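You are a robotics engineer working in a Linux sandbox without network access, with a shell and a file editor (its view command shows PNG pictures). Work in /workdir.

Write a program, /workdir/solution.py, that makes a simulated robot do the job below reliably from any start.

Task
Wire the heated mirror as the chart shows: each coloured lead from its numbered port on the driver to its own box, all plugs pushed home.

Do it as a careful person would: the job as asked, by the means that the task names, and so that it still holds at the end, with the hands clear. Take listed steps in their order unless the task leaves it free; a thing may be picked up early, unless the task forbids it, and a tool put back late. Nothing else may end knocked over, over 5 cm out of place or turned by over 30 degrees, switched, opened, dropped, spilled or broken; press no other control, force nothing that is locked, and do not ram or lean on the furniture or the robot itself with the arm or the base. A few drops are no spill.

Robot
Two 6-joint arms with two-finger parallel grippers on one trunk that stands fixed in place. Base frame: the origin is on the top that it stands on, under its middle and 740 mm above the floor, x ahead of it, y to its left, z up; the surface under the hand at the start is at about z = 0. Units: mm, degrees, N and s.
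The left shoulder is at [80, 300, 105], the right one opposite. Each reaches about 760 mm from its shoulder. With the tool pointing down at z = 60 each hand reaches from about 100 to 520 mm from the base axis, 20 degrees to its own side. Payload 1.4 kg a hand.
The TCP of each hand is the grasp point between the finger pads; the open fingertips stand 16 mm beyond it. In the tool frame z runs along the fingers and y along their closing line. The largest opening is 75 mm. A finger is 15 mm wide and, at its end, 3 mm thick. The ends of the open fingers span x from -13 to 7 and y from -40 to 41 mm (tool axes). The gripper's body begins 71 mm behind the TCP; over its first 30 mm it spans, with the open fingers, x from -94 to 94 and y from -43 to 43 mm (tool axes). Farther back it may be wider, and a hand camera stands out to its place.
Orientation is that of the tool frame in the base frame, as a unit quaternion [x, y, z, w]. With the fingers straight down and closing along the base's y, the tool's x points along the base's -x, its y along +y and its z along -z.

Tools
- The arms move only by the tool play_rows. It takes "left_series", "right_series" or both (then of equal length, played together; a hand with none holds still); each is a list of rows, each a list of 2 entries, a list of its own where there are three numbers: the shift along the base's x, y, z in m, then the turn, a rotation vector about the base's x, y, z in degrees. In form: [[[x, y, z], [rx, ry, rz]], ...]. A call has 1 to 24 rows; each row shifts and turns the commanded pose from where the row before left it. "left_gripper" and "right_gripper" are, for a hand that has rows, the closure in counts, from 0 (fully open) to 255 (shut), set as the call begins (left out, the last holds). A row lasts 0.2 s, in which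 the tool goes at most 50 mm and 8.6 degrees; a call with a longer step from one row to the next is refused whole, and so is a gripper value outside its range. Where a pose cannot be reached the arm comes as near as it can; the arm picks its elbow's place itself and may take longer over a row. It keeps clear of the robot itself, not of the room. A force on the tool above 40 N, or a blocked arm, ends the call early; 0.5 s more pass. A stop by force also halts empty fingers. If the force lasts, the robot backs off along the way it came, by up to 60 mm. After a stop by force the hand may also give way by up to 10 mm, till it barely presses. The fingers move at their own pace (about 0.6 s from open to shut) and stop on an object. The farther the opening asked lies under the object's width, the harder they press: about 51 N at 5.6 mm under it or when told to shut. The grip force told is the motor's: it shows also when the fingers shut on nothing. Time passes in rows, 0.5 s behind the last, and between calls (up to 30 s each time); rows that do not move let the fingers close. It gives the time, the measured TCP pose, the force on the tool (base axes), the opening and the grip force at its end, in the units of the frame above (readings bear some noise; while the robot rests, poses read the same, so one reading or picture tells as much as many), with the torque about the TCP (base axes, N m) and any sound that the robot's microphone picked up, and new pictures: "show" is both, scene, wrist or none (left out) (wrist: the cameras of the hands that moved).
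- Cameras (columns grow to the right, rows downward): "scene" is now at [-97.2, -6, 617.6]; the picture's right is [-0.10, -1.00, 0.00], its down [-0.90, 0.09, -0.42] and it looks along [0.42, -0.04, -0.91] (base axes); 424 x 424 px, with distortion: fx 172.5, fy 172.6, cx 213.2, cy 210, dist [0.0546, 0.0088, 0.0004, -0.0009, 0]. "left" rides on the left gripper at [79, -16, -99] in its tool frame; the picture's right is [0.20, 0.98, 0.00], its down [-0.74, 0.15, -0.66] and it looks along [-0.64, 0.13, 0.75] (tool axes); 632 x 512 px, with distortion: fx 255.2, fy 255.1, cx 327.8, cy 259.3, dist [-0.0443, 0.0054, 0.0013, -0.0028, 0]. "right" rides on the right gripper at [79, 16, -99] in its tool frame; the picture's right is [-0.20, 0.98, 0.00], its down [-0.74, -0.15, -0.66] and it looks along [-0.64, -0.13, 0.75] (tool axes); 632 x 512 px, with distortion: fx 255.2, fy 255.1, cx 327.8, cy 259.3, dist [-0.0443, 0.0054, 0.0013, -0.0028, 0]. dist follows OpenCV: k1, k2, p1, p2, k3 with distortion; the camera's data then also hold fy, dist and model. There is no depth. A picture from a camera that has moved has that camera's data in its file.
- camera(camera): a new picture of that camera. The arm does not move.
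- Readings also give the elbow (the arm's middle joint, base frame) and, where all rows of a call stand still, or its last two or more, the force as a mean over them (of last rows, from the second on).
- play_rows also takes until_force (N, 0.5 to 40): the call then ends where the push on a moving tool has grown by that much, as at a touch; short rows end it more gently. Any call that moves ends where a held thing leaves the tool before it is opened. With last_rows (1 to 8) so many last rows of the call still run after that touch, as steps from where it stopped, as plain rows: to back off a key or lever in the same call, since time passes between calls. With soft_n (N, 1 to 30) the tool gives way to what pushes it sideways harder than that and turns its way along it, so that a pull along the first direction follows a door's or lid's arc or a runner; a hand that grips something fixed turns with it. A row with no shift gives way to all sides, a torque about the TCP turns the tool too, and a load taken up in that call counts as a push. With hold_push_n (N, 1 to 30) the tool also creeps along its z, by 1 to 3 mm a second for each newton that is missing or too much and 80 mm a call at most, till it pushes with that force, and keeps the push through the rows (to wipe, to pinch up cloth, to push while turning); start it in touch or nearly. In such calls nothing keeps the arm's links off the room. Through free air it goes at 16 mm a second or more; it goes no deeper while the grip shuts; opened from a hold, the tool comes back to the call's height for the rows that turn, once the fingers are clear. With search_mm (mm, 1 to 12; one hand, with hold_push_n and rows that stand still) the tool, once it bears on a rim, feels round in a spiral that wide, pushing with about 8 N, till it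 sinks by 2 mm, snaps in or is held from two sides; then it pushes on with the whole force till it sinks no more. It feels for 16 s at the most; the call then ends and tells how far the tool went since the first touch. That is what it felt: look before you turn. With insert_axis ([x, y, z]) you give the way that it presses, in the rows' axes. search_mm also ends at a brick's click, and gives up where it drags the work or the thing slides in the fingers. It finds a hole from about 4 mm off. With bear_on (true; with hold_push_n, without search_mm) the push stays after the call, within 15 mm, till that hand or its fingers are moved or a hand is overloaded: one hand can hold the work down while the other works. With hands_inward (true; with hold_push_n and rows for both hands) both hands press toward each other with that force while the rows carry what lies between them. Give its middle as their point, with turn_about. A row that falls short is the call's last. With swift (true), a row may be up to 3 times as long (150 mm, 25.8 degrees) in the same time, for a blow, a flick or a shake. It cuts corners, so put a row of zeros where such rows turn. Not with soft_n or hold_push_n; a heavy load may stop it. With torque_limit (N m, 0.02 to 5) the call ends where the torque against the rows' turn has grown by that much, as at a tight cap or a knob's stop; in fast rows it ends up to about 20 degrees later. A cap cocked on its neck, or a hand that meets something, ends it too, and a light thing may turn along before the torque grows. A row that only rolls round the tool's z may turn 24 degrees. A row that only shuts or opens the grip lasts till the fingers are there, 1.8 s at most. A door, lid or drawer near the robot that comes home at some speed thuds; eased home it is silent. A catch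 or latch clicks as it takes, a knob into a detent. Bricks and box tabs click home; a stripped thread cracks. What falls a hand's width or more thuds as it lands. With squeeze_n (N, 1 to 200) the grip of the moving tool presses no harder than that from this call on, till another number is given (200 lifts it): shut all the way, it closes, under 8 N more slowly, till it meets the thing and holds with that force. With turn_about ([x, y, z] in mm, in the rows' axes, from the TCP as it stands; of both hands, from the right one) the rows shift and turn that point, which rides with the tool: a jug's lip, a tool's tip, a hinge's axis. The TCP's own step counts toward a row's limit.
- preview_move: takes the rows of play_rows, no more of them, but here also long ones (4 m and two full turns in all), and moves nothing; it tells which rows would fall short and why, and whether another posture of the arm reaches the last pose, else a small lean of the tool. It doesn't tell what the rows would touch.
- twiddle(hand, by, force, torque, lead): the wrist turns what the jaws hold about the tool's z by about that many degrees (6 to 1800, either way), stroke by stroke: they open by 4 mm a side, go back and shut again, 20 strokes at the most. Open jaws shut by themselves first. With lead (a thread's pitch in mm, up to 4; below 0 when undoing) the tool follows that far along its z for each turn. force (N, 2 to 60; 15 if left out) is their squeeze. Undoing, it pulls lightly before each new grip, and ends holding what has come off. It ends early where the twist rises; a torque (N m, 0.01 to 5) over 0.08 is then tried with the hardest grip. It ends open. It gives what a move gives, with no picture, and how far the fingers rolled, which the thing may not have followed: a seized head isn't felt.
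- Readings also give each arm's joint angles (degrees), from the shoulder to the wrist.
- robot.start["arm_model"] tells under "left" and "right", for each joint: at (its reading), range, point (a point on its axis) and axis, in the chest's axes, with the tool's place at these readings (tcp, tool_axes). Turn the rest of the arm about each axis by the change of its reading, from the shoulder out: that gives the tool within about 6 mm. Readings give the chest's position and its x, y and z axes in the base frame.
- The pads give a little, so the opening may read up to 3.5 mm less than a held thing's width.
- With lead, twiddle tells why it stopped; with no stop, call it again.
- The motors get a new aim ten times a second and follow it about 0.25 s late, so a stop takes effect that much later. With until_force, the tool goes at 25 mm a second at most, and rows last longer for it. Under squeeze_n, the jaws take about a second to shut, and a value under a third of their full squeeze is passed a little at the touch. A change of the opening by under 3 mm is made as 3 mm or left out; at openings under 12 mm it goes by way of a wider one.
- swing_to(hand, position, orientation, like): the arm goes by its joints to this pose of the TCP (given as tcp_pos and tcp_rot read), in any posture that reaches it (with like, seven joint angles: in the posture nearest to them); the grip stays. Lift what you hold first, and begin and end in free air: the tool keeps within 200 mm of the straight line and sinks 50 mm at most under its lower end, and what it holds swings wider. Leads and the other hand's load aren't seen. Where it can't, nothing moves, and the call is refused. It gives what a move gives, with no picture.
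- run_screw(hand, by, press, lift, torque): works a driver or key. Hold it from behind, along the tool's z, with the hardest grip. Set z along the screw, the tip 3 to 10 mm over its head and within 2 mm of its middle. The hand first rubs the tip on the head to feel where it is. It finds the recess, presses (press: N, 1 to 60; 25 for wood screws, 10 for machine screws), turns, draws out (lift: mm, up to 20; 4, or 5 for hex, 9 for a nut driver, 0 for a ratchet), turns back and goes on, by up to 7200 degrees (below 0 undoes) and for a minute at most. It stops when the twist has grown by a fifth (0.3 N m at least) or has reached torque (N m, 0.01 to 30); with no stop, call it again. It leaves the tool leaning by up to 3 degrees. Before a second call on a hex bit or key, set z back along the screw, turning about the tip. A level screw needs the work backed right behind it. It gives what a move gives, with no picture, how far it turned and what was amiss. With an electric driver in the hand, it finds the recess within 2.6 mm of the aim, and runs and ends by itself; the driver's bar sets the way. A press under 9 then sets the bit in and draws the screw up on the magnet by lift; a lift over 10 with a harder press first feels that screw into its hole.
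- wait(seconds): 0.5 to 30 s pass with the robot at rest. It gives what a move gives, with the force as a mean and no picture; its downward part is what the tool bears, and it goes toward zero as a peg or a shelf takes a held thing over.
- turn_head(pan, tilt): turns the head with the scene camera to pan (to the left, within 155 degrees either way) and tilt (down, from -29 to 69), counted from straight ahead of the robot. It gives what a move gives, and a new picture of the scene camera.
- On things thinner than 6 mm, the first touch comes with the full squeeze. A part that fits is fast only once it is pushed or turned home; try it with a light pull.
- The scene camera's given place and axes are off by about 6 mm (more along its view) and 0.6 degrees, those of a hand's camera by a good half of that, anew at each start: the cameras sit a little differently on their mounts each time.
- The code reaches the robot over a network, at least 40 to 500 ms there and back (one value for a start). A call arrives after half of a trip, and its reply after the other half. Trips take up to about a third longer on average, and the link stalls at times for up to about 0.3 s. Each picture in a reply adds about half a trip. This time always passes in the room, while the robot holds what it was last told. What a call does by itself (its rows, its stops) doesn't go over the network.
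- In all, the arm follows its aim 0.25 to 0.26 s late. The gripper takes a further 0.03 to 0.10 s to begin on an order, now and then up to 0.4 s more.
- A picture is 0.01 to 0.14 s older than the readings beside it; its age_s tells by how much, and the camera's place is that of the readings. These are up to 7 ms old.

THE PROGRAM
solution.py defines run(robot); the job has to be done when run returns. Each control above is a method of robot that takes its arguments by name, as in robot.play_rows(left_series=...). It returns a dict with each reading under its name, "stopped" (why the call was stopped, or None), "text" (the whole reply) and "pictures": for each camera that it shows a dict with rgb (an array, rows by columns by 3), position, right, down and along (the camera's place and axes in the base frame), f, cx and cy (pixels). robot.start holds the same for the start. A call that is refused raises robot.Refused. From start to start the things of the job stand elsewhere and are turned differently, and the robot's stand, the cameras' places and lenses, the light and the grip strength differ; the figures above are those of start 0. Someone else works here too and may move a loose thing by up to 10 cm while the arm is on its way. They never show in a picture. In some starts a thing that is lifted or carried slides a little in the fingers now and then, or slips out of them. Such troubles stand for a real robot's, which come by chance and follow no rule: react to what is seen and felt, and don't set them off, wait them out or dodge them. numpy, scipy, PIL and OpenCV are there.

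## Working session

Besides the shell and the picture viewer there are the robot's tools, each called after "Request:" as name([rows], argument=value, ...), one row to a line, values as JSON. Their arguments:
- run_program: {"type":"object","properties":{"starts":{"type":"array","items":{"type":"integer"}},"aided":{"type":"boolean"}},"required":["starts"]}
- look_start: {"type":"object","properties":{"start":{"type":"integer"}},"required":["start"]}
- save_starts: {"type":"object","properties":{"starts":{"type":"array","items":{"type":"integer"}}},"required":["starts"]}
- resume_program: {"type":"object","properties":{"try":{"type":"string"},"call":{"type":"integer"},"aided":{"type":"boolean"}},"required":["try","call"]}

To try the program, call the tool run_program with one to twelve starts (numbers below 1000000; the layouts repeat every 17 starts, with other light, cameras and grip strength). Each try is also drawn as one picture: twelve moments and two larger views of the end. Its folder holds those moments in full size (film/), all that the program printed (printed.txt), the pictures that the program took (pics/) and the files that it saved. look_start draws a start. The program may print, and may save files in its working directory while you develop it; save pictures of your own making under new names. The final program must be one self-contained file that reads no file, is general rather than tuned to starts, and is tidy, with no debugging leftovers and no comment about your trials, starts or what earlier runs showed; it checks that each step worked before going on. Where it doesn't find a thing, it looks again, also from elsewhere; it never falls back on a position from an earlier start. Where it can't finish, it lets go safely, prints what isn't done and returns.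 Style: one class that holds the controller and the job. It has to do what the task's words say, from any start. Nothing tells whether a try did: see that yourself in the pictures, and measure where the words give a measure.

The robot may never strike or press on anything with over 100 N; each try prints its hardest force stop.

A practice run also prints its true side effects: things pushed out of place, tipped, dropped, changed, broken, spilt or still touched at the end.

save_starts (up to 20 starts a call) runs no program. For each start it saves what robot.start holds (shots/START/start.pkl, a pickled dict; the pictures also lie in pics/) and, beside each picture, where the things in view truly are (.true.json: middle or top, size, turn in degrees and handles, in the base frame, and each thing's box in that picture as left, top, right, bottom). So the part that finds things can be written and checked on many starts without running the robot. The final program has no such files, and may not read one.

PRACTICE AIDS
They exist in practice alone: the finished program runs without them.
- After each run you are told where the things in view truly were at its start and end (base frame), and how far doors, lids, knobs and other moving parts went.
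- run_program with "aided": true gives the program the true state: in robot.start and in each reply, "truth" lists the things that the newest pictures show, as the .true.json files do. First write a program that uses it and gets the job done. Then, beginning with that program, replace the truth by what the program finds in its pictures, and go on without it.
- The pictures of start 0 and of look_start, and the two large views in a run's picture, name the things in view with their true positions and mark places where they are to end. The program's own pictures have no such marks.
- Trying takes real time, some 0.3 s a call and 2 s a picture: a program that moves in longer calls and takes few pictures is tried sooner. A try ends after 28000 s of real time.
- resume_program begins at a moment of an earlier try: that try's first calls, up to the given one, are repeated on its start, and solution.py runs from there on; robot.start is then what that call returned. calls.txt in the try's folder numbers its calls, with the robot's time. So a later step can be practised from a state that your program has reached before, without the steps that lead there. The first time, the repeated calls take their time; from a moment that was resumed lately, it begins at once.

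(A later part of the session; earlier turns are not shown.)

```bash
cd /workdir && sed -n 600,860p part_b.py
```

```text
        if colour not in self.seated.values():
            cost += 0.02 * shortfall(75, inward)
        for spot in self.laid:
            cost += 0.6 * ((norm((SPOTS - spot)[:, :2, 3], axis=1) < 60) & (SPOTS[:, :3, 0] @ spot[:3, 0] > 0.95))
        return np.where((clear > 18) & (apart > 22) & (np.abs(self.bends(colour)) < 110), cost, np.inf)

    def side(self, colour):
        """1 if a lead comes onto the mirror from the right, else -1."""
        return -np.sign(moved(inv(self.mirror), self.origins[colour][:3, 3])[1])

    def bends(self, colour):
        """How far a plug at each spot is turned from its cord, which trails in between the boxes at one side."""
        return wrapped(heading_of(SPOTS[:, :, 0].T) - heading_of((SPOTS[:, :2, 3] - (0, -230 * self.side(colour))).T))

    def plan(self, colour, plug, name):
        """For each grip, the best next move of a loose plug: into its socket, or to a spot for another grip.

        Both plugs of a lead turn round the same way, by the near side, so the cord keeps its natural bight.
        """
        def winding(poses):
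            joints = np.array([self.joints(grip.hand, poses @ grip.pose) for grip in GRIPS])
            return winding_costs(joints, poses, self.estimate[14] + 135 * self.side(colour))

        known, spots = self.endings[name], self.mirror @ SPOTS
        rests = spots @ spun(2, -SPRING_BACK * self.bends(colour))
        laying = winding(spots) + [[self.grip_cost(grip, spots)] for grip in GRIPS] + self.spot_costs(colour)
        taking = winding(rests) + [[self.grip_cost(grip, rests, 14)] for grip in GRIPS]
        here, home = np.moveaxis(winding(np.array([plug, self.mirror @ seat_of(name)])), -1, 0)
        endings = known.costs + [0.5 * self.failures[name, index] for index in range(len(GRIPS))]
        to_go = ending = endings[:, None] + home
        for _ in range(3):
            onward = 0.9 + (taking + to_go[..., None]).min((0, 1))
            to_go = np.minimum(to_go, (laying + onward).min(-1))
        moves = []
        for index, (grip, lean, count) in enumerate(zip(GRIPS, known.leans, here.argmin(1))):
            costs = laying[index, count] + onward
            move = SimpleNamespace(index=index, hand=grip.hand, grip=grip.pose, lean=lean, spot=SPOTS[costs.argmin()],
                                   ends=ending[index, count] <= costs.min(),
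                                   cost=self.grip_cost(grip, plug) + min(ending[index, count], costs.min()))
            if name in self.hanging:
                move.ends, move.cost = True, endings[index]
            move.cost += FUMBLE_COST * self.fumbles[index]
            moves.append(move)
        return moves

    # ---- handling plugs

    def take(self, colour, sightings, move):
        """Picks up a lying plug that the hand hovers over. False if it is no longer there."""
        hand, expected = move.hand, sightings[-1]
        self.go(hand, self.eased(hand, shifted(z=20) @ expected @ move.grip))
        view = self.look(hand, (0, 13) if self.on_glass(expected[:3, 3]) else ())
        plug = self.follow(view, colour, expected, 12)
        if plug is None:
            return False
        self.grasp(colour, steadied(view, sightings + [plug]), move)
        self.slacken()
        return True

    def slacken(self):
        """Lifts what was taken beside the mirror toward it, as the cord may be taut."""
        hand, place = self.held.hand, self.held_plug()[:3, 3]
        if not self.on_glass(place, 15):
            inward = self.mirror[:2, 3] - place[:2]
            self.go(hand, self.eased(hand, shifted(*12 * inward / norm(inward)) @ self.tool(hand), 65), pace=15.0)

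    def grasp(self, colour, plug, move, socket=None):
        """Steers the open fingers round a plug, which lies or hangs in a socket, and shuts them."""
        hand, on_glass = move.hand, self.on_glass(plug[:3, 3])
        for step in range(4):
            self.go(hand, plug @ move.grip, pace=8.0)
            on_mirror = inv(self.mirror) @ plug
            view = self.look(hand, (0, 13) if on_glass else ())
            plug = self.mirror @ on_mirror
            if not socket:
                fit = fit_plug(view, colour, inv(view.camera) @ plug, (3, 3, 0.1, 0.2, 0.2, 5))
                plug = unrolled(view.camera @ fit.pose) if fit.share > 0.6 else plug
            miss = (inv(plug) @ self.tool(hand) - move.grip)[:3, 3]
            if (np.abs(miss) < (1.8, 3.0, 1.8)).all():
                break
            if step and miss[2] > 6:
                self.release(hand)
                raise Setback(f'something keeps the fingers from the {colour} plug')
        self.work_fingers(hand, SHUT)
        if self.gap(hand) < 22:
            self.hanging.pop(socket, None)
        if not 10.5 < self.gap(hand) < 22:
            self.release(hand)
            raise Setback(f'the fingers did not close on the {colour} plug')
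        lay = inv(self.tool(hand)) @ plug
        pitch = np.degrees(np.arctan2(-lay[2, 0], lay[0, 0]))
        taken = shifted(lay[0, 3], 0, lay[2, 3]) @ turned(y=pitch) @ turned(x=180 if lay[0, 0] > 0 else 0)
        sight = inv(self.tool_in_camera[hand] @ taken)[:3, 3]
        self.held = SimpleNamespace(hand=hand, colour=colour, move=move, taken=taken, pose=taken, socket=socket,
                                    sight=-sight / norm(sight), sightings=[], felt=0.0, trust=0.2 if view.registered else 0.6,
                                    secure=self.gap(hand) < 13.8)

    def fit_held(self, view, near):
        """The held plug's pose against the one in which it was taken; None if the picture does not show it."""
        held, camera = self.held, self.tool_in_camera[self.held.hand]
        fits = [fit_plug(view, held.colour, camera @ held.pose, HELD_DOUBT)]
        if fits[0].share < 0.55 and not near:
            fits += [fit_plug(view, held.colour, camera @ held.taken @ shifted(x, 0, z) @ turned(y=pitch), HELD_DOUBT)
                     for x, z, pitch in product((-6, 0, 6), (-4, 0, 4), (-20, 0, 20))]
        fit = max(fits, key=lambda fit: fit.good)
        return inv(camera @ held.taken) @ fit.pose if fit.share > 0.55 else None

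    def note_slip(self, view):
        """Corrects where the plug sits in the fingers.

        A picture tells its direction well, but its distance and pitch less so. These count by how far it has slipped.
        """
        held = self.held
        near = box_distance(moved(inv(self.mirror) @ self.held_plug(), [PIN_ROOT])) < 12
        slip = self.fit_held(view, near)
        if slip is None:
            return
        along = held.sight @ slip[:3, 3]
        across = slip[:3, 3] - along * held.sight
        if not (near and held.sightings and norm(across - held.sightings[-1][:3]) < 2):
            held.sightings = [earlier for earlier in held.sightings if norm(earlier[:3] - across) < 0.8]
            held.sightings.append(np.r_[across, np.add((along, turn_of(slip)[1]), SIGHT_OFFSETS)])
        along, pitch = np.median(held.sightings, axis=0)[3:]
        trust = held.trust + 0.15 * shortfall(1.5, norm(across))
        along *= min(trust + (along / 9) ** 2, 0.9)
        pitch *= min(trust + (pitch / 6) ** 2, 1.0)
        held.pose = held.taken @ shifted(*across + (along + held.felt) * held.sight) @ turned(y=pitch)
        tips = moved(inv(held.pose), FINGERTIP)
        held.secure = -12 < tips[0] < 2 and tips[2] < 0 and abs(pitch) < 12 and self.gap(held.hand) < 13.8

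    def watch(self, spreads=None):
        """Looks at the mirror and the held plug. Tells whether the mirror was seen."""
        hand = self.held.hand
        if self.gap(hand) < 10.5:
            raise Setback(f'the {self.held.colour} plug slipped out')
        view = self.look(hand, spreads) if spreads else self.look_at_mirror(hand)
        self.note_slip(view)
        return view.registered

    def held_plug(self):
        return self.tool(self.held.hand) @ self.held.pose

    def holding(self, pose):
        """The tool's pose that puts the held plug at this pose in the mirror's frame."""
        return self.mirror @ pose @ inv(self.held.pose)

    def slide(self, distance, pace):
        """Moves the held plug along its pin."""
        self.go(self.held.hand, self.held_plug() @ shifted(distance) @ inv(self.held.pose), pace=pace)

    def let_go(self, hand):
        held = self.held
        if held:
            self.last_seen[held.colour] = self.held_plug()[:3, 3]
            if held.socket:
                self.hanging[held.socket] = np.clip(PIN_LENGTH[held.colour] - self.tip_before(held.socket)[0], 1, 7)
        self.held = None
        self.work_fingers(hand, OPEN)

    def release(self, hand):
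        """Opens the fingers and takes the hand away."""
        self.let_go(hand)
        self.park(OTHER[hand])
        tool = self.tool(hand)
        self.go(hand, self.eased(hand, tool @ shifted(z=-18)), self.eased(hand, tool @ shifted(z=-55), 60), pace=20.0)

    def carry(self, goal):
        """Carries the held plug to a pose over the mirror: low, between the boxes and from behind.

        So the cord trails on the glass and does not come to hang before the sockets.
        """
        hand, base = self.held.hand, arm_base(self.held.hand)
        self.park(OTHER[hand])
        first, last = self.eased(hand, self.tool(hand), CARRY_Z), self.eased(hand, self.holding(goal))
        start = moved(inv(self.mirror), first[:3, 3])
        lane = -25 if self.held.colour in self.seated.values() else 5
        points = [start] + [(lane, np.copysign(y, start[1]), CARRY_Z) for y in (210, 110) if abs(start[1]) > y + 25]
        points = moved(self.mirror, points + [(*np.clip(moved(goal, (-50, 0, 0))[:2], (-60, -100), (0, 100)), CARRY_Z)])
        lengths = np.cumsum(norm(np.diff(points, axis=0), axis=1))
        joints, way = joints_for(hand, np.array([first, last])), [first]
        for point, share in zip(points[1:], np.minimum(1.3 * lengths / lengths[-1], 1)):
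            pose = tool_pose(hand, (1 - share) * joints[0] + share * joints[1])
            pose = turned(z=heading_of(point - base) - heading_of(pose[:3, 3] - base)) @ pose
            way.append(self.eased(hand, frame(pose[:3, :3], point)))
        free = (room_in(self.joints(hand, np.array(way))).min() > -5
                and self.within_reach({hand: self.sketch(hand, way + [last], 18)}))
        if not self.haul(hand, way + [last] if free else self.arch(hand, last)):
            self.fumbles['snag'] = FUMBLES_ALLOWED if self.gap(hand) > 10.5 else 0
            self.release(hand)
            self.go(hand, self.eased(hand, self.tool(hand), 220))
            raise Setback(f'the {hand} hand was held back, as by a cord')

    def lay(self):
        """Lays the held plug on the glass, coming in along its pin so that the cord trails."""
        hand, spot = self.held.hand, self.held.move.spot
        self.carry(spot @ shifted(-20, 0, 50))
        self.watch()
        self.go(hand, self.eased(hand, self.holding(spot @ shifted(-12, 0, 10))), pace=15.0)
        self.watch((0, 13))
        self.go(hand, self.eased(hand, self.holding(spot @ shifted(z=0.3))), pace=5.0)
        self.laid.append(spot)
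        self.release(hand)

    def put_down(self):
        """Lays the held plug on the glass, unless it sticks in a socket. Then it is left there."""
        held = self.held
        if self.gap(held.hand) < 10.5 or (held.socket and not self.withdraw(held.socket)):
            self.release(held.hand)
        else:
            self.park(OTHER[held.hand])
            if box_distance(moved(inv(self.mirror) @ self.held_plug(), [PIN_ROOT])) < 12:
                self.slide(-12, 6.0)
            self.lay()

    def cord_holds(self, colour, plug):
        """Where a plug's cord can be pinched, how far behind the plug that is, and what else is in the way there."""
        view = self.overlook(moved(plug, (-(130, 50, 90)[self.tows % 3], 0, 0)))
        lengths, holds = np.arange(40, 180, 10), []
        places = trace_cord(view, colour, plug, lengths)
        others = np.max([colour_mask(view, other) for other in COLOURS if other != colour], axis=0)
        others = cv2.dilate(cv2.erode(others, np.ones((3, 3))), np.ones((37, 37)))
        for before, place, after, length in zip(places, places[1:], places[2:], lengths[1:]):
            if min(norm(place - before), norm(after - place)) > 5 and norm(after - before) < 26:
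                pixel = project(view, moved(inv(view.camera), (*place, BOARD_Z)))
                pose = flat_pose(*place, self.grounds(view, pixel)[-1][0] + 2, heading_of(after - before))
                at_rim = self.on_glass(place, 16) and not self.on_glass(place, -30)
                holds.append(SimpleNamespace(pose=pose, length=length, crowded=sample(others, [pixel])[0] + at_rim / 2))
        return holds

    def plan_tow(self, colour, plug):
        """The best grip on a plug's cord, and the spot to bring it to so that the plug lands clear of other cords."""
        outward = np.sign(moved(inv(self.mirror), plug[:3, 3])[1])
        spots = np.array([flat_pose(x, outward * y, GLASS_Z + 7, -90 * outward)
                          for x in (-40, -20, 0) for y in range(-170, 51, 20)])
        others = np.any([self.cords[other] for other in COLOURS if other != colour], axis=0)
        laying = [self.grip_cost(grip, self.mirror @ spots) for grip in GRIPS]
        wanted, moves = (95, 70, 120)[self.tows % 3], []
        for hold in self.cord_holds(colour, plug):
            body = points_of(spots, [(x - hold.length, 0, 0) for x in (-20, 10, 40)])
            landing = (0.04 * shortfall(cell_distance(others, body), 60) + 0.05 * shortfall(box_distance(body), 50)
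                       + 0.002 * np.abs(outward * body[:, 1, 1] - 60))
            for grip, costs in zip(GRIPS, laying + landing):
                cost = self.grip_cost(grip, hold.pose) + 2 * hold.crowded + 0.02 * abs(hold.length - wanted)
                moves.append(SimpleNamespace(hand=grip.hand, grip=grip.pose, hold=hold.pose, length=hold.length,
                                             spot=spots[costs.argmin()], cost=cost + costs.min()))
        if not moves or np.isinf(cheapest(moves).cost):
            raise Setback(f'no hand can take the {colour} plug or its cord')
        return cheapest(moves)

    def tow(self, colour, plug):
        """Draws a plug that the hands cannot take to a free part of the glass, by a hold on its cord."""
        self.fumbles.clear()
        self.tows += 1
        move = self.plan_tow(colour, plug)
        self.travel(move.hand, shifted(z=30) @ move.hold @ move.grip, closure=OPEN)
        for _ in range(2):
            self.go(move.hand, move.hold @ move.grip, pace=8.0)
        self.work_fingers(move.hand, SHUT)
        if self.gap(move.hand) > 5.5:
            self.release(move.hand)
            raise Setback(f'the fingers closed on more than the {colour} cord')
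```

```bash
cd /workdir && sed -n 1,380p part_a.py
```

```text
"""Wires the heated mirror as its chart shows.

Each plug is carried onto the mirror, laid down and taken again until a hand holds it the right way round
for its socket. The hand's camera then measures the mirror and the held plug and steers the pin into the hole.
Units: mm, degrees, N. Poses are 4 x 4 matrices.
"""
import re
from collections import Counter
from itertools import islice, product
from types import SimpleNamespace

import cv2
import numpy as np
from numpy.linalg import inv, norm
from scipy.optimize import linear_sum_assignment
from scipy.sparse.csgraph import connected_components, dijkstra
from scipy.spatial import ConvexHull, cKDTree
from scipy.spatial.transform import Rotation

# The mirror in its own frame: origin on the table under its middle, x toward the driver, z up.
GLASS_Z, BOX_TOP, BOARD_Z = 12.0, 53.0, 8.0
GLASS_HALF = (139.0, 199.0)
PAD = (-110.0, 20.0, 100.0)
TRACE_FIRST, TRACE_PITCH, TRACE_WIDTH, TRACE_TURN = 6.7, 12.97, 3.75, 87.85
BOXES = np.array([[[77.8, -90, GLASS_Z], [123.5, 90, 53]],
                  [[80, 132, GLASS_Z], [116, 178, 53]], [[80, -178, GLASS_Z], [116, -132, 53]],
                  [[-107, 129.5, GLASS_Z], [-63, 179, 53]], [[-107, -179, GLASS_Z], [-63, -129.5, 53]]])
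SOCKET_Z = 33.0
# Mouth (x, y), heading of a pin going in, radius of the hole.
SOCKETS = {'1': (77.8, 63, 0, 2.9), '2': (77.8, 21, 0, 2.0), '3': (77.8, -21, 0, 2.9), '4': (77.8, -63, 0, 2.9),
           'LAMP A': (80, 155, 0, 2.9), 'LAMP B': (80, -155, 0, 2.9),
           'HEATER': (-85, 129.5, 90, 2.9), 'SENSOR': (-85, -129.5, -90, 2.0)}

# A plug in its own frame: origin in the middle of its body, x along the pin.
BODY = np.array([14.0, 6.5, 6.5])
PIN_LENGTH = {'yellow': 9.5, 'red': 9.5, 'green': 9.5, 'blue': 13.5}
COLOURS = tuple(PIN_LENGTH)


def frame(rotation=None, place=(0, 0, 0)):
    pose = np.eye(4)
    if rotation is not None:
        pose[:3, :3] = rotation
    pose[:3, 3] = place
    return pose


def shifted(x=0.0, y=0.0, z=0.0):
    return frame(None, (x, y, z))


def turned(x=0.0, y=0.0, z=0.0):
    """The turn with this rotation vector."""
    return frame(cv2.Rodrigues(np.radians([x, y, z]).astype(float))[0])


def spun(axis, angles):
    """Turns about the x (0), y (1) or z (2) axis, for one angle or a stack of them."""
    first, second = (axis + 1) % 3, (axis + 2) % 3
    poses = np.tile(np.eye(4), (*np.shape(angles), 1, 1))
    poses[..., first, first] = poses[..., second, second] = np.cos(np.radians(angles))
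    poses[..., second, first] = np.sin(np.radians(angles))
    poses[..., first, second] = -poses[..., second, first]
    return poses


def flat_pose(x, y, z, heading):
    return shifted(x, y, z) @ turned(z=heading)


def turn_of(pose):
    return Rotation.from_matrix(pose[:3, :3]).as_rotvec(degrees=True)


def heading_of(vector):
    return np.degrees(np.arctan2(vector[1], vector[0]))


def wrapped(angle):
    return (angle + 180) % 360 - 180


def moved(pose, points):
    return np.asarray(points, float) @ pose[:3, :3].T + pose[:3, 3]


def points_of(poses, points):
    """Points given in each of a stack of poses."""
    return np.einsum('...ij,kj->...ki', poses[..., :3, :3], np.array(points, float)) + poses[..., None, :3, 3]


def pitch_of(pose):
    return -np.degrees(np.arcsin(pose[2, 0]))


def unrolled(pose):
    """The pose turned about its x axis till its y axis lies level."""
    return flat_pose(*pose[:3, 3], heading_of(pose[:, 0])) @ turned(y=pitch_of(pose))


def socket_pose(name):
    x, y, heading, _ = SOCKETS[name]
    return flat_pose(x, y, SOCKET_Z, heading)


def box_corners(low, high):
    return np.array(list(product(*zip(low, high))), float)


def hidden(solids, points, eye):
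    """Which points the convex solids, each given by its faces' equations, hide from eye."""
    covered = np.zeros(len(points), bool)
    for faces in solids:
        outside, rate = points @ faces[:, :3].T + faces[:, 3], (eye - points) @ faces[:, :3].T
        crossing = -outside / np.where(np.abs(rate) < 1e-9, 1e-9, rate)
        enter, leave = np.where(rate < 0, crossing, 0).max(1), np.where(rate < 0, 1, crossing).min(1)
        covered |= leave > np.maximum(enter, 0)
    return covered


# ---------------------------------------------------------------- arms

SIDES = {'left': 1, 'right': -1}
OTHER = {'left': 'right', 'right': 'left'}
UPPER_ARM, FOREARM, FOREARM_BEND, WRIST_LINK = 264.0, 252.2, 13.76, 74.0
WRIST_TO_TCP = np.array([44.0, 0.0, 166.2])
JOINT_STIFFNESS = np.array([70.0, 70, 70, 11.5, 11.5, 11.5])  # N m per radian
JOINT_LIMITS = np.array([[-130, -80, 35, -88, -80, -118], [130, 110, 170, 88, 80, 118]])
# The room that the robot keeps round its right arm, as balls on the links: link, x, y, z, radius.
ARM_BALLS = np.array([(0, -21, 0, -21, 67), (0, -6, 0, -126, 44), (0, -6, 0, -230, 51), (0, -10, 0, -277, 55),
                      (1, -43, 0, 168, 52), (1, -31, 0, 125, 37), (1, -80, 0, 52, 88), (2, 40, 0, 63, 33),
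                      (2, 6, 0, -4, 50), (3, 2, 0, 64, 36), (3, 4, 0, 5, 38), (4, -16, 0, -119, 20),
                      (4, -40, 0, -70, 20), (4, -8, 0, -10, 15), (4, 95, 28, -115, 8)]
                     + [(4, x, side * y, z, radius) for side in (1, -1) for x, y, z, radius in (
                         (2, 43, 9, 4), (-25, 48, -2, 1), (6, 67, -62, 2), (-33, 72, -59, 0), (-77, 69, -53, 1),
                         (-99, 54, -61, 2), (64, 24, -108, 4))])
HAND_BALLS = ARM_BALLS[ARM_BALLS[:, 0] == 4, 1:]
# What the right hand truly fills, with its shut fingers, its body and its camera: x, y, z, radius.
SOLID_BALLS = np.array([(0, 0, 6, 12), (-10, 0, -13, 20), (-17, 0, -42, 28), (-12, 22, -78, 26), (-12, -22, -78, 26),
                        (-68, 22, -78, 26), (-68, -22, -78, 26), (-44, 0, -125, 36), (30, 10, -120, 15),
                        (80, 16, -108, 26)])
# The arms' bases and their plates, the head's mast and its foot, as upright slabs at both sides:
# x, y, half width along y, top, rounding.
ROBOT_PARTS = np.array([(60, 300, 0, 128, 60), (60, 300, 75, 42, 40), (5, 0, 0, 700, 15), (5, 0, 13, 38, 45)])


def arm_base(hand):
    return np.array([60.0, 300.0 * SIDES[hand], 105.0])


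def links_of(hand, joints):
    """The poses of the arm's links from the elbow to the tool, for one set of joint angles or a stack of them."""
    heading, shoulder, bend, pitch, swing, roll = np.moveaxis(joints, -1, 0)
    elbow = shifted(*arm_base(hand)) @ spun(2, heading) @ shifted(20) @ spun(1, shoulder) @ shifted(z=UPPER_ARM)
    forearm = elbow @ spun(1, bend - FOREARM_BEND)
    wrist = forearm @ shifted(z=FOREARM) @ spun(1, pitch + FOREARM_BEND - 90)
    hub = wrist @ shifted(WRIST_LINK) @ spun(2, swing)
    return elbow, forearm, wrist, hub, hub @ spun(0, -roll) @ spun(1, 90) @ shifted(*WRIST_TO_TCP)


def tool_pose(hand, joints):
    return links_of(hand, joints)[-1]


def joints_for(hand, poses):
    """The inverse of tool_pose, for one pose or a stack of them."""
    axes = np.moveaxis(poses[..., :3, :3], (-2, -1), (0, 1))
    x, y, z = np.moveaxis(poses[..., :3, 3] - poses[..., :3, :3] @ WRIST_TO_TCP - arm_base(hand), -1, 0)
    heading = np.arctan2(y, x)
    out = np.cos(heading) * axes[0] + np.sin(heading) * axes[1]
    across = np.cos(heading) * axes[1] - np.sin(heading) * axes[0]
    swing, dip = np.arcsin(np.clip(across[2], -1, 1)), np.arctan2(-axes[2, 2], out[2])
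    along = np.cos(dip) * out[1] - np.sin(dip) * axes[2, 1]
    roll = np.arctan2(-np.sin(dip) * out[1] - np.cos(dip) * axes[2, 1],
                      np.cos(swing) * across[1] - np.sin(swing) * along)
    reach, rise = np.hypot(x, y) - 20 - WRIST_LINK * np.cos(dip), z + WRIST_LINK * np.sin(dip)
    span = np.hypot(reach, rise)
    lift = np.arccos(np.clip((UPPER_ARM ** 2 + span ** 2 - FOREARM ** 2) / (2 * UPPER_ARM * span), -1, 1))
    bend = np.arccos(np.clip((span ** 2 - UPPER_ARM ** 2 - FOREARM ** 2) / (2 * UPPER_ARM * FOREARM), -1, 1))
    shoulder, elbow = np.arctan2(reach, rise) - lift, bend + np.radians(FOREARM_BEND)
    return np.degrees(np.stack([heading, shoulder, elbow, dip - shoulder - elbow + np.pi / 2, swing, roll], -1))


def loaded(hand, joints, point, force):
    """The joints' aims at which the soft arm stays as it is and puts a pure force on a point of the tool."""
    nudged = joints[..., None, :] + np.r_[np.zeros((1, 6)), np.eye(6) / 10]
    places = points_of(tool_pose(hand, nudged), [point])[..., 0, :]
    levers = (places[..., 1:, :] - places[..., :1, :]) / np.radians(0.1) / 1000
    return joints + np.degrees((levers * force[..., None, :]).sum(-1) / JOINT_STIFFNESS)


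def room_in(joints):
    """How many degrees each joint keeps from its limits."""
    return np.minimum(joints - JOINT_LIMITS[0], JOINT_LIMITS[1] - joints)


def arm_balls(hand, joints):
    """The centres of the balls round the arm."""
    return np.concatenate([points_of(link, ARM_BALLS[ARM_BALLS[:, 0] == index, 1:4] * (1, -SIDES[hand], 1))
                           for index, link in enumerate(links_of(hand, joints))], -2)


def ball_clearance(balls, other, radii):
    """How far two sets of balls keep from each other, given their centres."""
    apart = norm(balls[..., :, None, :] - other[..., None, :, :], axis=-1)
    return (apart - radii[:, None] - radii).min((-2, -1))


def body_clearance(hand, tools):
    """How far the hand keeps from the robot's fixed parts at these poses."""
    x, y, z = np.moveaxis(points_of(tools, HAND_BALLS[:, :3] * (1, -SIDES[hand], 1)), -1, 0)[..., None]
    middle_x, middle_y, half, top, rounding = ROBOT_PARTS.T
    outside = np.maximum([np.abs(x - middle_x), np.abs(np.abs(y) - middle_y) - half, z - top], 0)
    return (norm(outside, axis=0) - rounding - HAND_BALLS[:, 3:]).min((-2, -1))


# ---------------------------------------------------------------- pictures

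def make_view(picture):
    """A picture with its lens and its read pose, white-balanced."""
    rgb = cv2.GaussianBlur(picture['rgb'].astype(np.float32), (0, 0), 0.6) + 4
    some = rgb[::4, ::4].reshape(-1, 3)
    some = some[(some[:, 1] > 70) & (some.max(1) < 245)]
    chroma = np.log(some / some[:, 1:2])
    grey = np.array([0.08, 0, -0.12])
    for width in (0.16, 0.1):
        near = norm(chroma - grey, axis=1) < width
        if near.sum() > 200:
            grey = np.median(chroma[near], axis=0)
    axes = Rotation.from_matrix(np.array([picture['right'], picture['down'], picture['along']]).T).as_matrix()
    return SimpleNamespace(rgb=rgb / np.exp(grey).astype(np.float32), pose=frame(axes, picture['position']),
                           f=np.array([picture['f'], picture.get('fy', picture['f'])]),
                           c=np.array([picture['cx'], picture['cy']]),
                           dist=np.array(picture.get('dist', np.zeros(5)), float), masks={}, blinds=[])


def project(view, points):
    """Pixels of points given in the camera's frame."""
    depth = np.maximum(points[..., 2], 1e-3)
    x, y = points[..., 0] / depth, points[..., 1] / depth
    r = np.minimum(x * x + y * y, 5)
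    k1, k2, p1, p2, k3 = view.dist
    gain = 1 + r * (k1 + r * (k2 + r * k3))
    bent = [x * gain + 2 * p1 * x * y + p2 * (r + 2 * x * x), y * gain + p1 * (r + 2 * y * y) + 2 * p2 * x * y]
    return np.clip(np.stack(bent, -1) * view.f + view.c, -3000, 3000)


def rays_of(view, camera, pixels):
    matrix = np.array([[view.f[0], 0, view.c[0]], [0, view.f[1], view.c[1]], [0, 0, 1]])
    flat = cv2.undistortPoints(np.array(pixels, float).reshape(-1, 1, 2), matrix, view.dist).reshape(-1, 2)
    return np.c_[flat, np.ones(len(flat))] @ camera[:3, :3].T


def on_plane(view, camera, pixels, height):
    """Where the rays of these pixels meet a level plane; nan for rays that do not go down."""
    rays = rays_of(view, camera, pixels)
    drop = np.where(rays[:, 2] < -0.15, rays[:, 2], np.nan)
    return camera[:3, 3] + rays * ((height - camera[2, 3]) / drop)[:, None]


def sample(image, pixels, outside=0.0):
    pixels = np.asarray(pixels, np.float32)
    grid = pixels if pixels.ndim == 3 else pixels[None]
    values = cv2.remap(image, grid[..., 0], grid[..., 1], cv2.INTER_LINEAR, borderValue=(outside,) * 3)
    return values if pixels.ndim == 3 else values[0]


def colour_mask(view, colour):
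    """How much each pixel has a lead's colour, 0 to 1. Grey, wood and copper give 0."""
    if colour not in view.masks:
        a, b = np.log(view.rgb[..., 0] / view.rgb[..., 1]), np.log(view.rgb[..., 2] / view.rgb[..., 1])
        off_wood = 0.8 * a + 0.6 * b
        amount = {'red': np.minimum(off_wood / 0.7, (0.35 - b) / 0.2),
                  'green': np.minimum(-a / 0.55, (0.15 - b) / 0.45),
                  'yellow': np.minimum(-off_wood / 0.38, (a + 0.25) / 0.25),
                  'blue': np.minimum(b / 0.45, (0.1 - a) / 0.35)}[colour]
        lit = np.clip((view.rgb.max(2) - 22) / 20, 0, 1)
        view.masks[colour] = np.clip((amount - 0.15) / 0.7, 0, 1) * lit
    return view.masks[colour]


def colour_strength(view, colour):
    """A lead's colour as a linear mix of the channels, so that its edges lie true whatever is behind them."""
    mix = {'red': (0.46, -1, 0.54), 'blue': (-0.4, -0.6, 1)}.get(colour, (-0.46, 1, -0.54))
    return np.maximum(view.rgb @ np.array(mix, np.float32), 0)


# ---------------------------------------------------------------- fitting outlines to pictures
# An outline has a row for each edge sample: point, direction of the edge, direction in which the image
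# rises across it, and the image's channel.

def edge_samples(start, end, rising, channel, count):
    start, end = np.array(start, float), np.array(end, float)
    along = (end - start) / norm(end - start)
    return [[*(start + part * (end - start)), *along, *rising, channel] for part in (np.arange(count) + 0.5) / count]


def rounded_box_outline(low, high, fillet, eye, spacing):
    """The silhouette of a box with rounded edges as seen from eye."""
    low, high = np.array(low) + fillet, np.array(high) - fillet
    parts = []
    for axis in range(3):
        first, second = (axis + 1) % 3, (axis + 2) % 3
        count = int(np.ceil((high[axis] - low[axis]) / spacing))
        for a, b in ((-1, -1), (-1, 1), (1, -1), (1, 1)):
            points = np.zeros((count, 3))
            points[:, axis] = low[axis] + (np.arange(count) + 0.5) / count * (high[axis] - low[axis])
            points[:, first], points[:, second] = (high if a > 0 else low)[first], (high if b > 0 else low)[second]
            out = np.zeros(3)
            out[first], out[second] = eye[second] - points[0, second], points[0, first] - eye[first]
            out *= np.sign(out[first] * a + out[second] * b) / (norm(out) + 1e-9)
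            if min(out[first] * a, out[second] * b) > 0:
                parts.append(np.c_[points + fillet * out, np.tile([*np.eye(3)[axis], *-out, 0], (count, 1))])
    return np.concatenate(parts) if parts else np.zeros((0, 10))


def find_edges(view, image, outline, pose, reach):
    """Seeks each sample's edge within reach pixels. Gives the points, their pixels, normals and weights."""
    seen = moved(pose, outline[:, :3])
    pixels = project(view, seen)
    along = project(view, seen + outline[:, 3:6] @ pose[:3, :3].T) - pixels
    rising = project(view, seen + outline[:, 6:9] @ pose[:3, :3].T) - pixels
    normals = along[:, ::-1] * [-1, 1] / (norm(along, axis=1)[:, None] + 1e-9)
    spread = (normals * rising).sum(1)
    inside = ((pixels > 4) & (pixels < np.array(image.shape[1::-1]) - 5)).all(1)
    use = inside & (seen[:, 2] > 30) & (np.abs(spread) > 0.12)
    if not use.any():
        return np.zeros((0, 3)), np.zeros((0, 2)), np.zeros((0, 2)), np.zeros(0)
    pixels, normals = pixels[use], normals[use] * np.sign(spread[use])[:, None]
    steps = np.arange(-reach - 1.5, reach + 1.6, 0.5)
    rows = np.arange(len(pixels))
    profile = sample(image, pixels[:, None] + steps[None, :, None] * normals[:, None])
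    if profile.ndim == 3:
        profile = profile[rows, :, outline[use, 9].astype(int)]
    slope = profile[:, 4:] - profile[:, :-4]
    before, middle, after, steps = slope[:, :-2], slope[:, 1:-1], slope[:, 2:], steps[3:-3]
    peaks = np.where((middle >= before) & (middle > after), middle, 0)
    best = (np.minimum(peaks, 0.3) * np.exp(-0.5 * (steps / reach) ** 2)).argmax(1)
    a, b, c = before[rows, best], middle[rows, best], after[rows, best]
    offset = steps[best] + 0.5 * np.clip(0.5 * (a - c) / np.minimum(a - 2 * b + c, -1e-6), -1, 1)
    weights = np.clip((peaks[rows, best] - 0.04) / 0.12, 0, 1)
    return outline[use, :3], pixels + offset[:, None] * normals, normals, weights


def fit_outline(view, image, outline, pose, reaches, doubt, anchor=None):
    """Moves a thing's pose in the camera's frame till its outline lies on the image's edges.

    doubt is how far (three shifts, three turns, in the thing's axes) it may lie from anchor.
    Gives the pose, its covariance, the number of samples that fit and their share of those in view.
    """
    anchor = pose if anchor is None else anchor
    stiffness = 1 / np.r_[doubt[:3], np.radians(doubt[3:])] ** 2
    for reach in reaches:
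        points, pixels, normals, weights = find_edges(view, image, outline, pose, reach)
        if len(points) < 6:
            return SimpleNamespace(pose=pose, covariance=np.diag(1 / stiffness), good=0.0, share=0.0)
        for _ in range(2):
            seen = moved(pose, points)
            miss = ((project(view, seen) - pixels) * normals).sum(1)
            scaled = normals * view.f / seen[:, 2:]
            pull = np.c_[scaled, -(scaled * seen[:, :2]).sum(1) / seen[:, 2]] @ pose[:3, :3]
            jacobian = np.c_[pull, np.cross(points, pull)]
            trust = weights / (1 + (miss / (0.5 * reach)) ** 2) ** 2 / (0.35 * reach) ** 2
            off = inv(anchor) @ pose
            off = np.r_[off[:3, 3], cv2.Rodrigues(off[:3, :3])[0].ravel()]
            step = -np.linalg.solve(jacobian.T @ (jacobian * trust[:, None]) + np.diag(stiffness),
                                    jacobian.T @ (trust * miss) + stiffness * off)
            pose = pose @ frame(cv2.Rodrigues(step[3:])[0], step[:3])
    fitting = weights * np.exp(-0.5 * miss ** 2)
    return SimpleNamespace(pose=pose, covariance=inv(jacobian.T @ (jacobian * fitting[:, None]) + np.diag(stiffness)),
                           good=fitting.sum(), share=fitting.sum() / max(len(points), 12))


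# ---------------------------------------------------------------- the gripper
# A finger in the tool's frame, with y counted outward from its pad.

FINGER_OUTLINE = np.array([(-29.8, 0.6, -15), (-17.1, -0.2, 0), (-7.4, 0, 11), (-4.3, 0, 14.1), (2.1, 0, 14.8),
                           (6.1, 2.5, 12.9), (6.4, 4.6, 0), (6.5, 6.8, -13), (6.9, 13.6, -30)])
FINGER_WAIST = [(-29, 0.2, -13), (-29, 7.5, -13), (10, 0.2, -13), (10, 7.5, -13)]
FINGER_PARTS = [np.array(FINGER_WAIST + [(-6, 0.2, 16.5), (-6, 3, 16.5), (6.5, 0.2, 16), (6.5, 3, 16)]),
```

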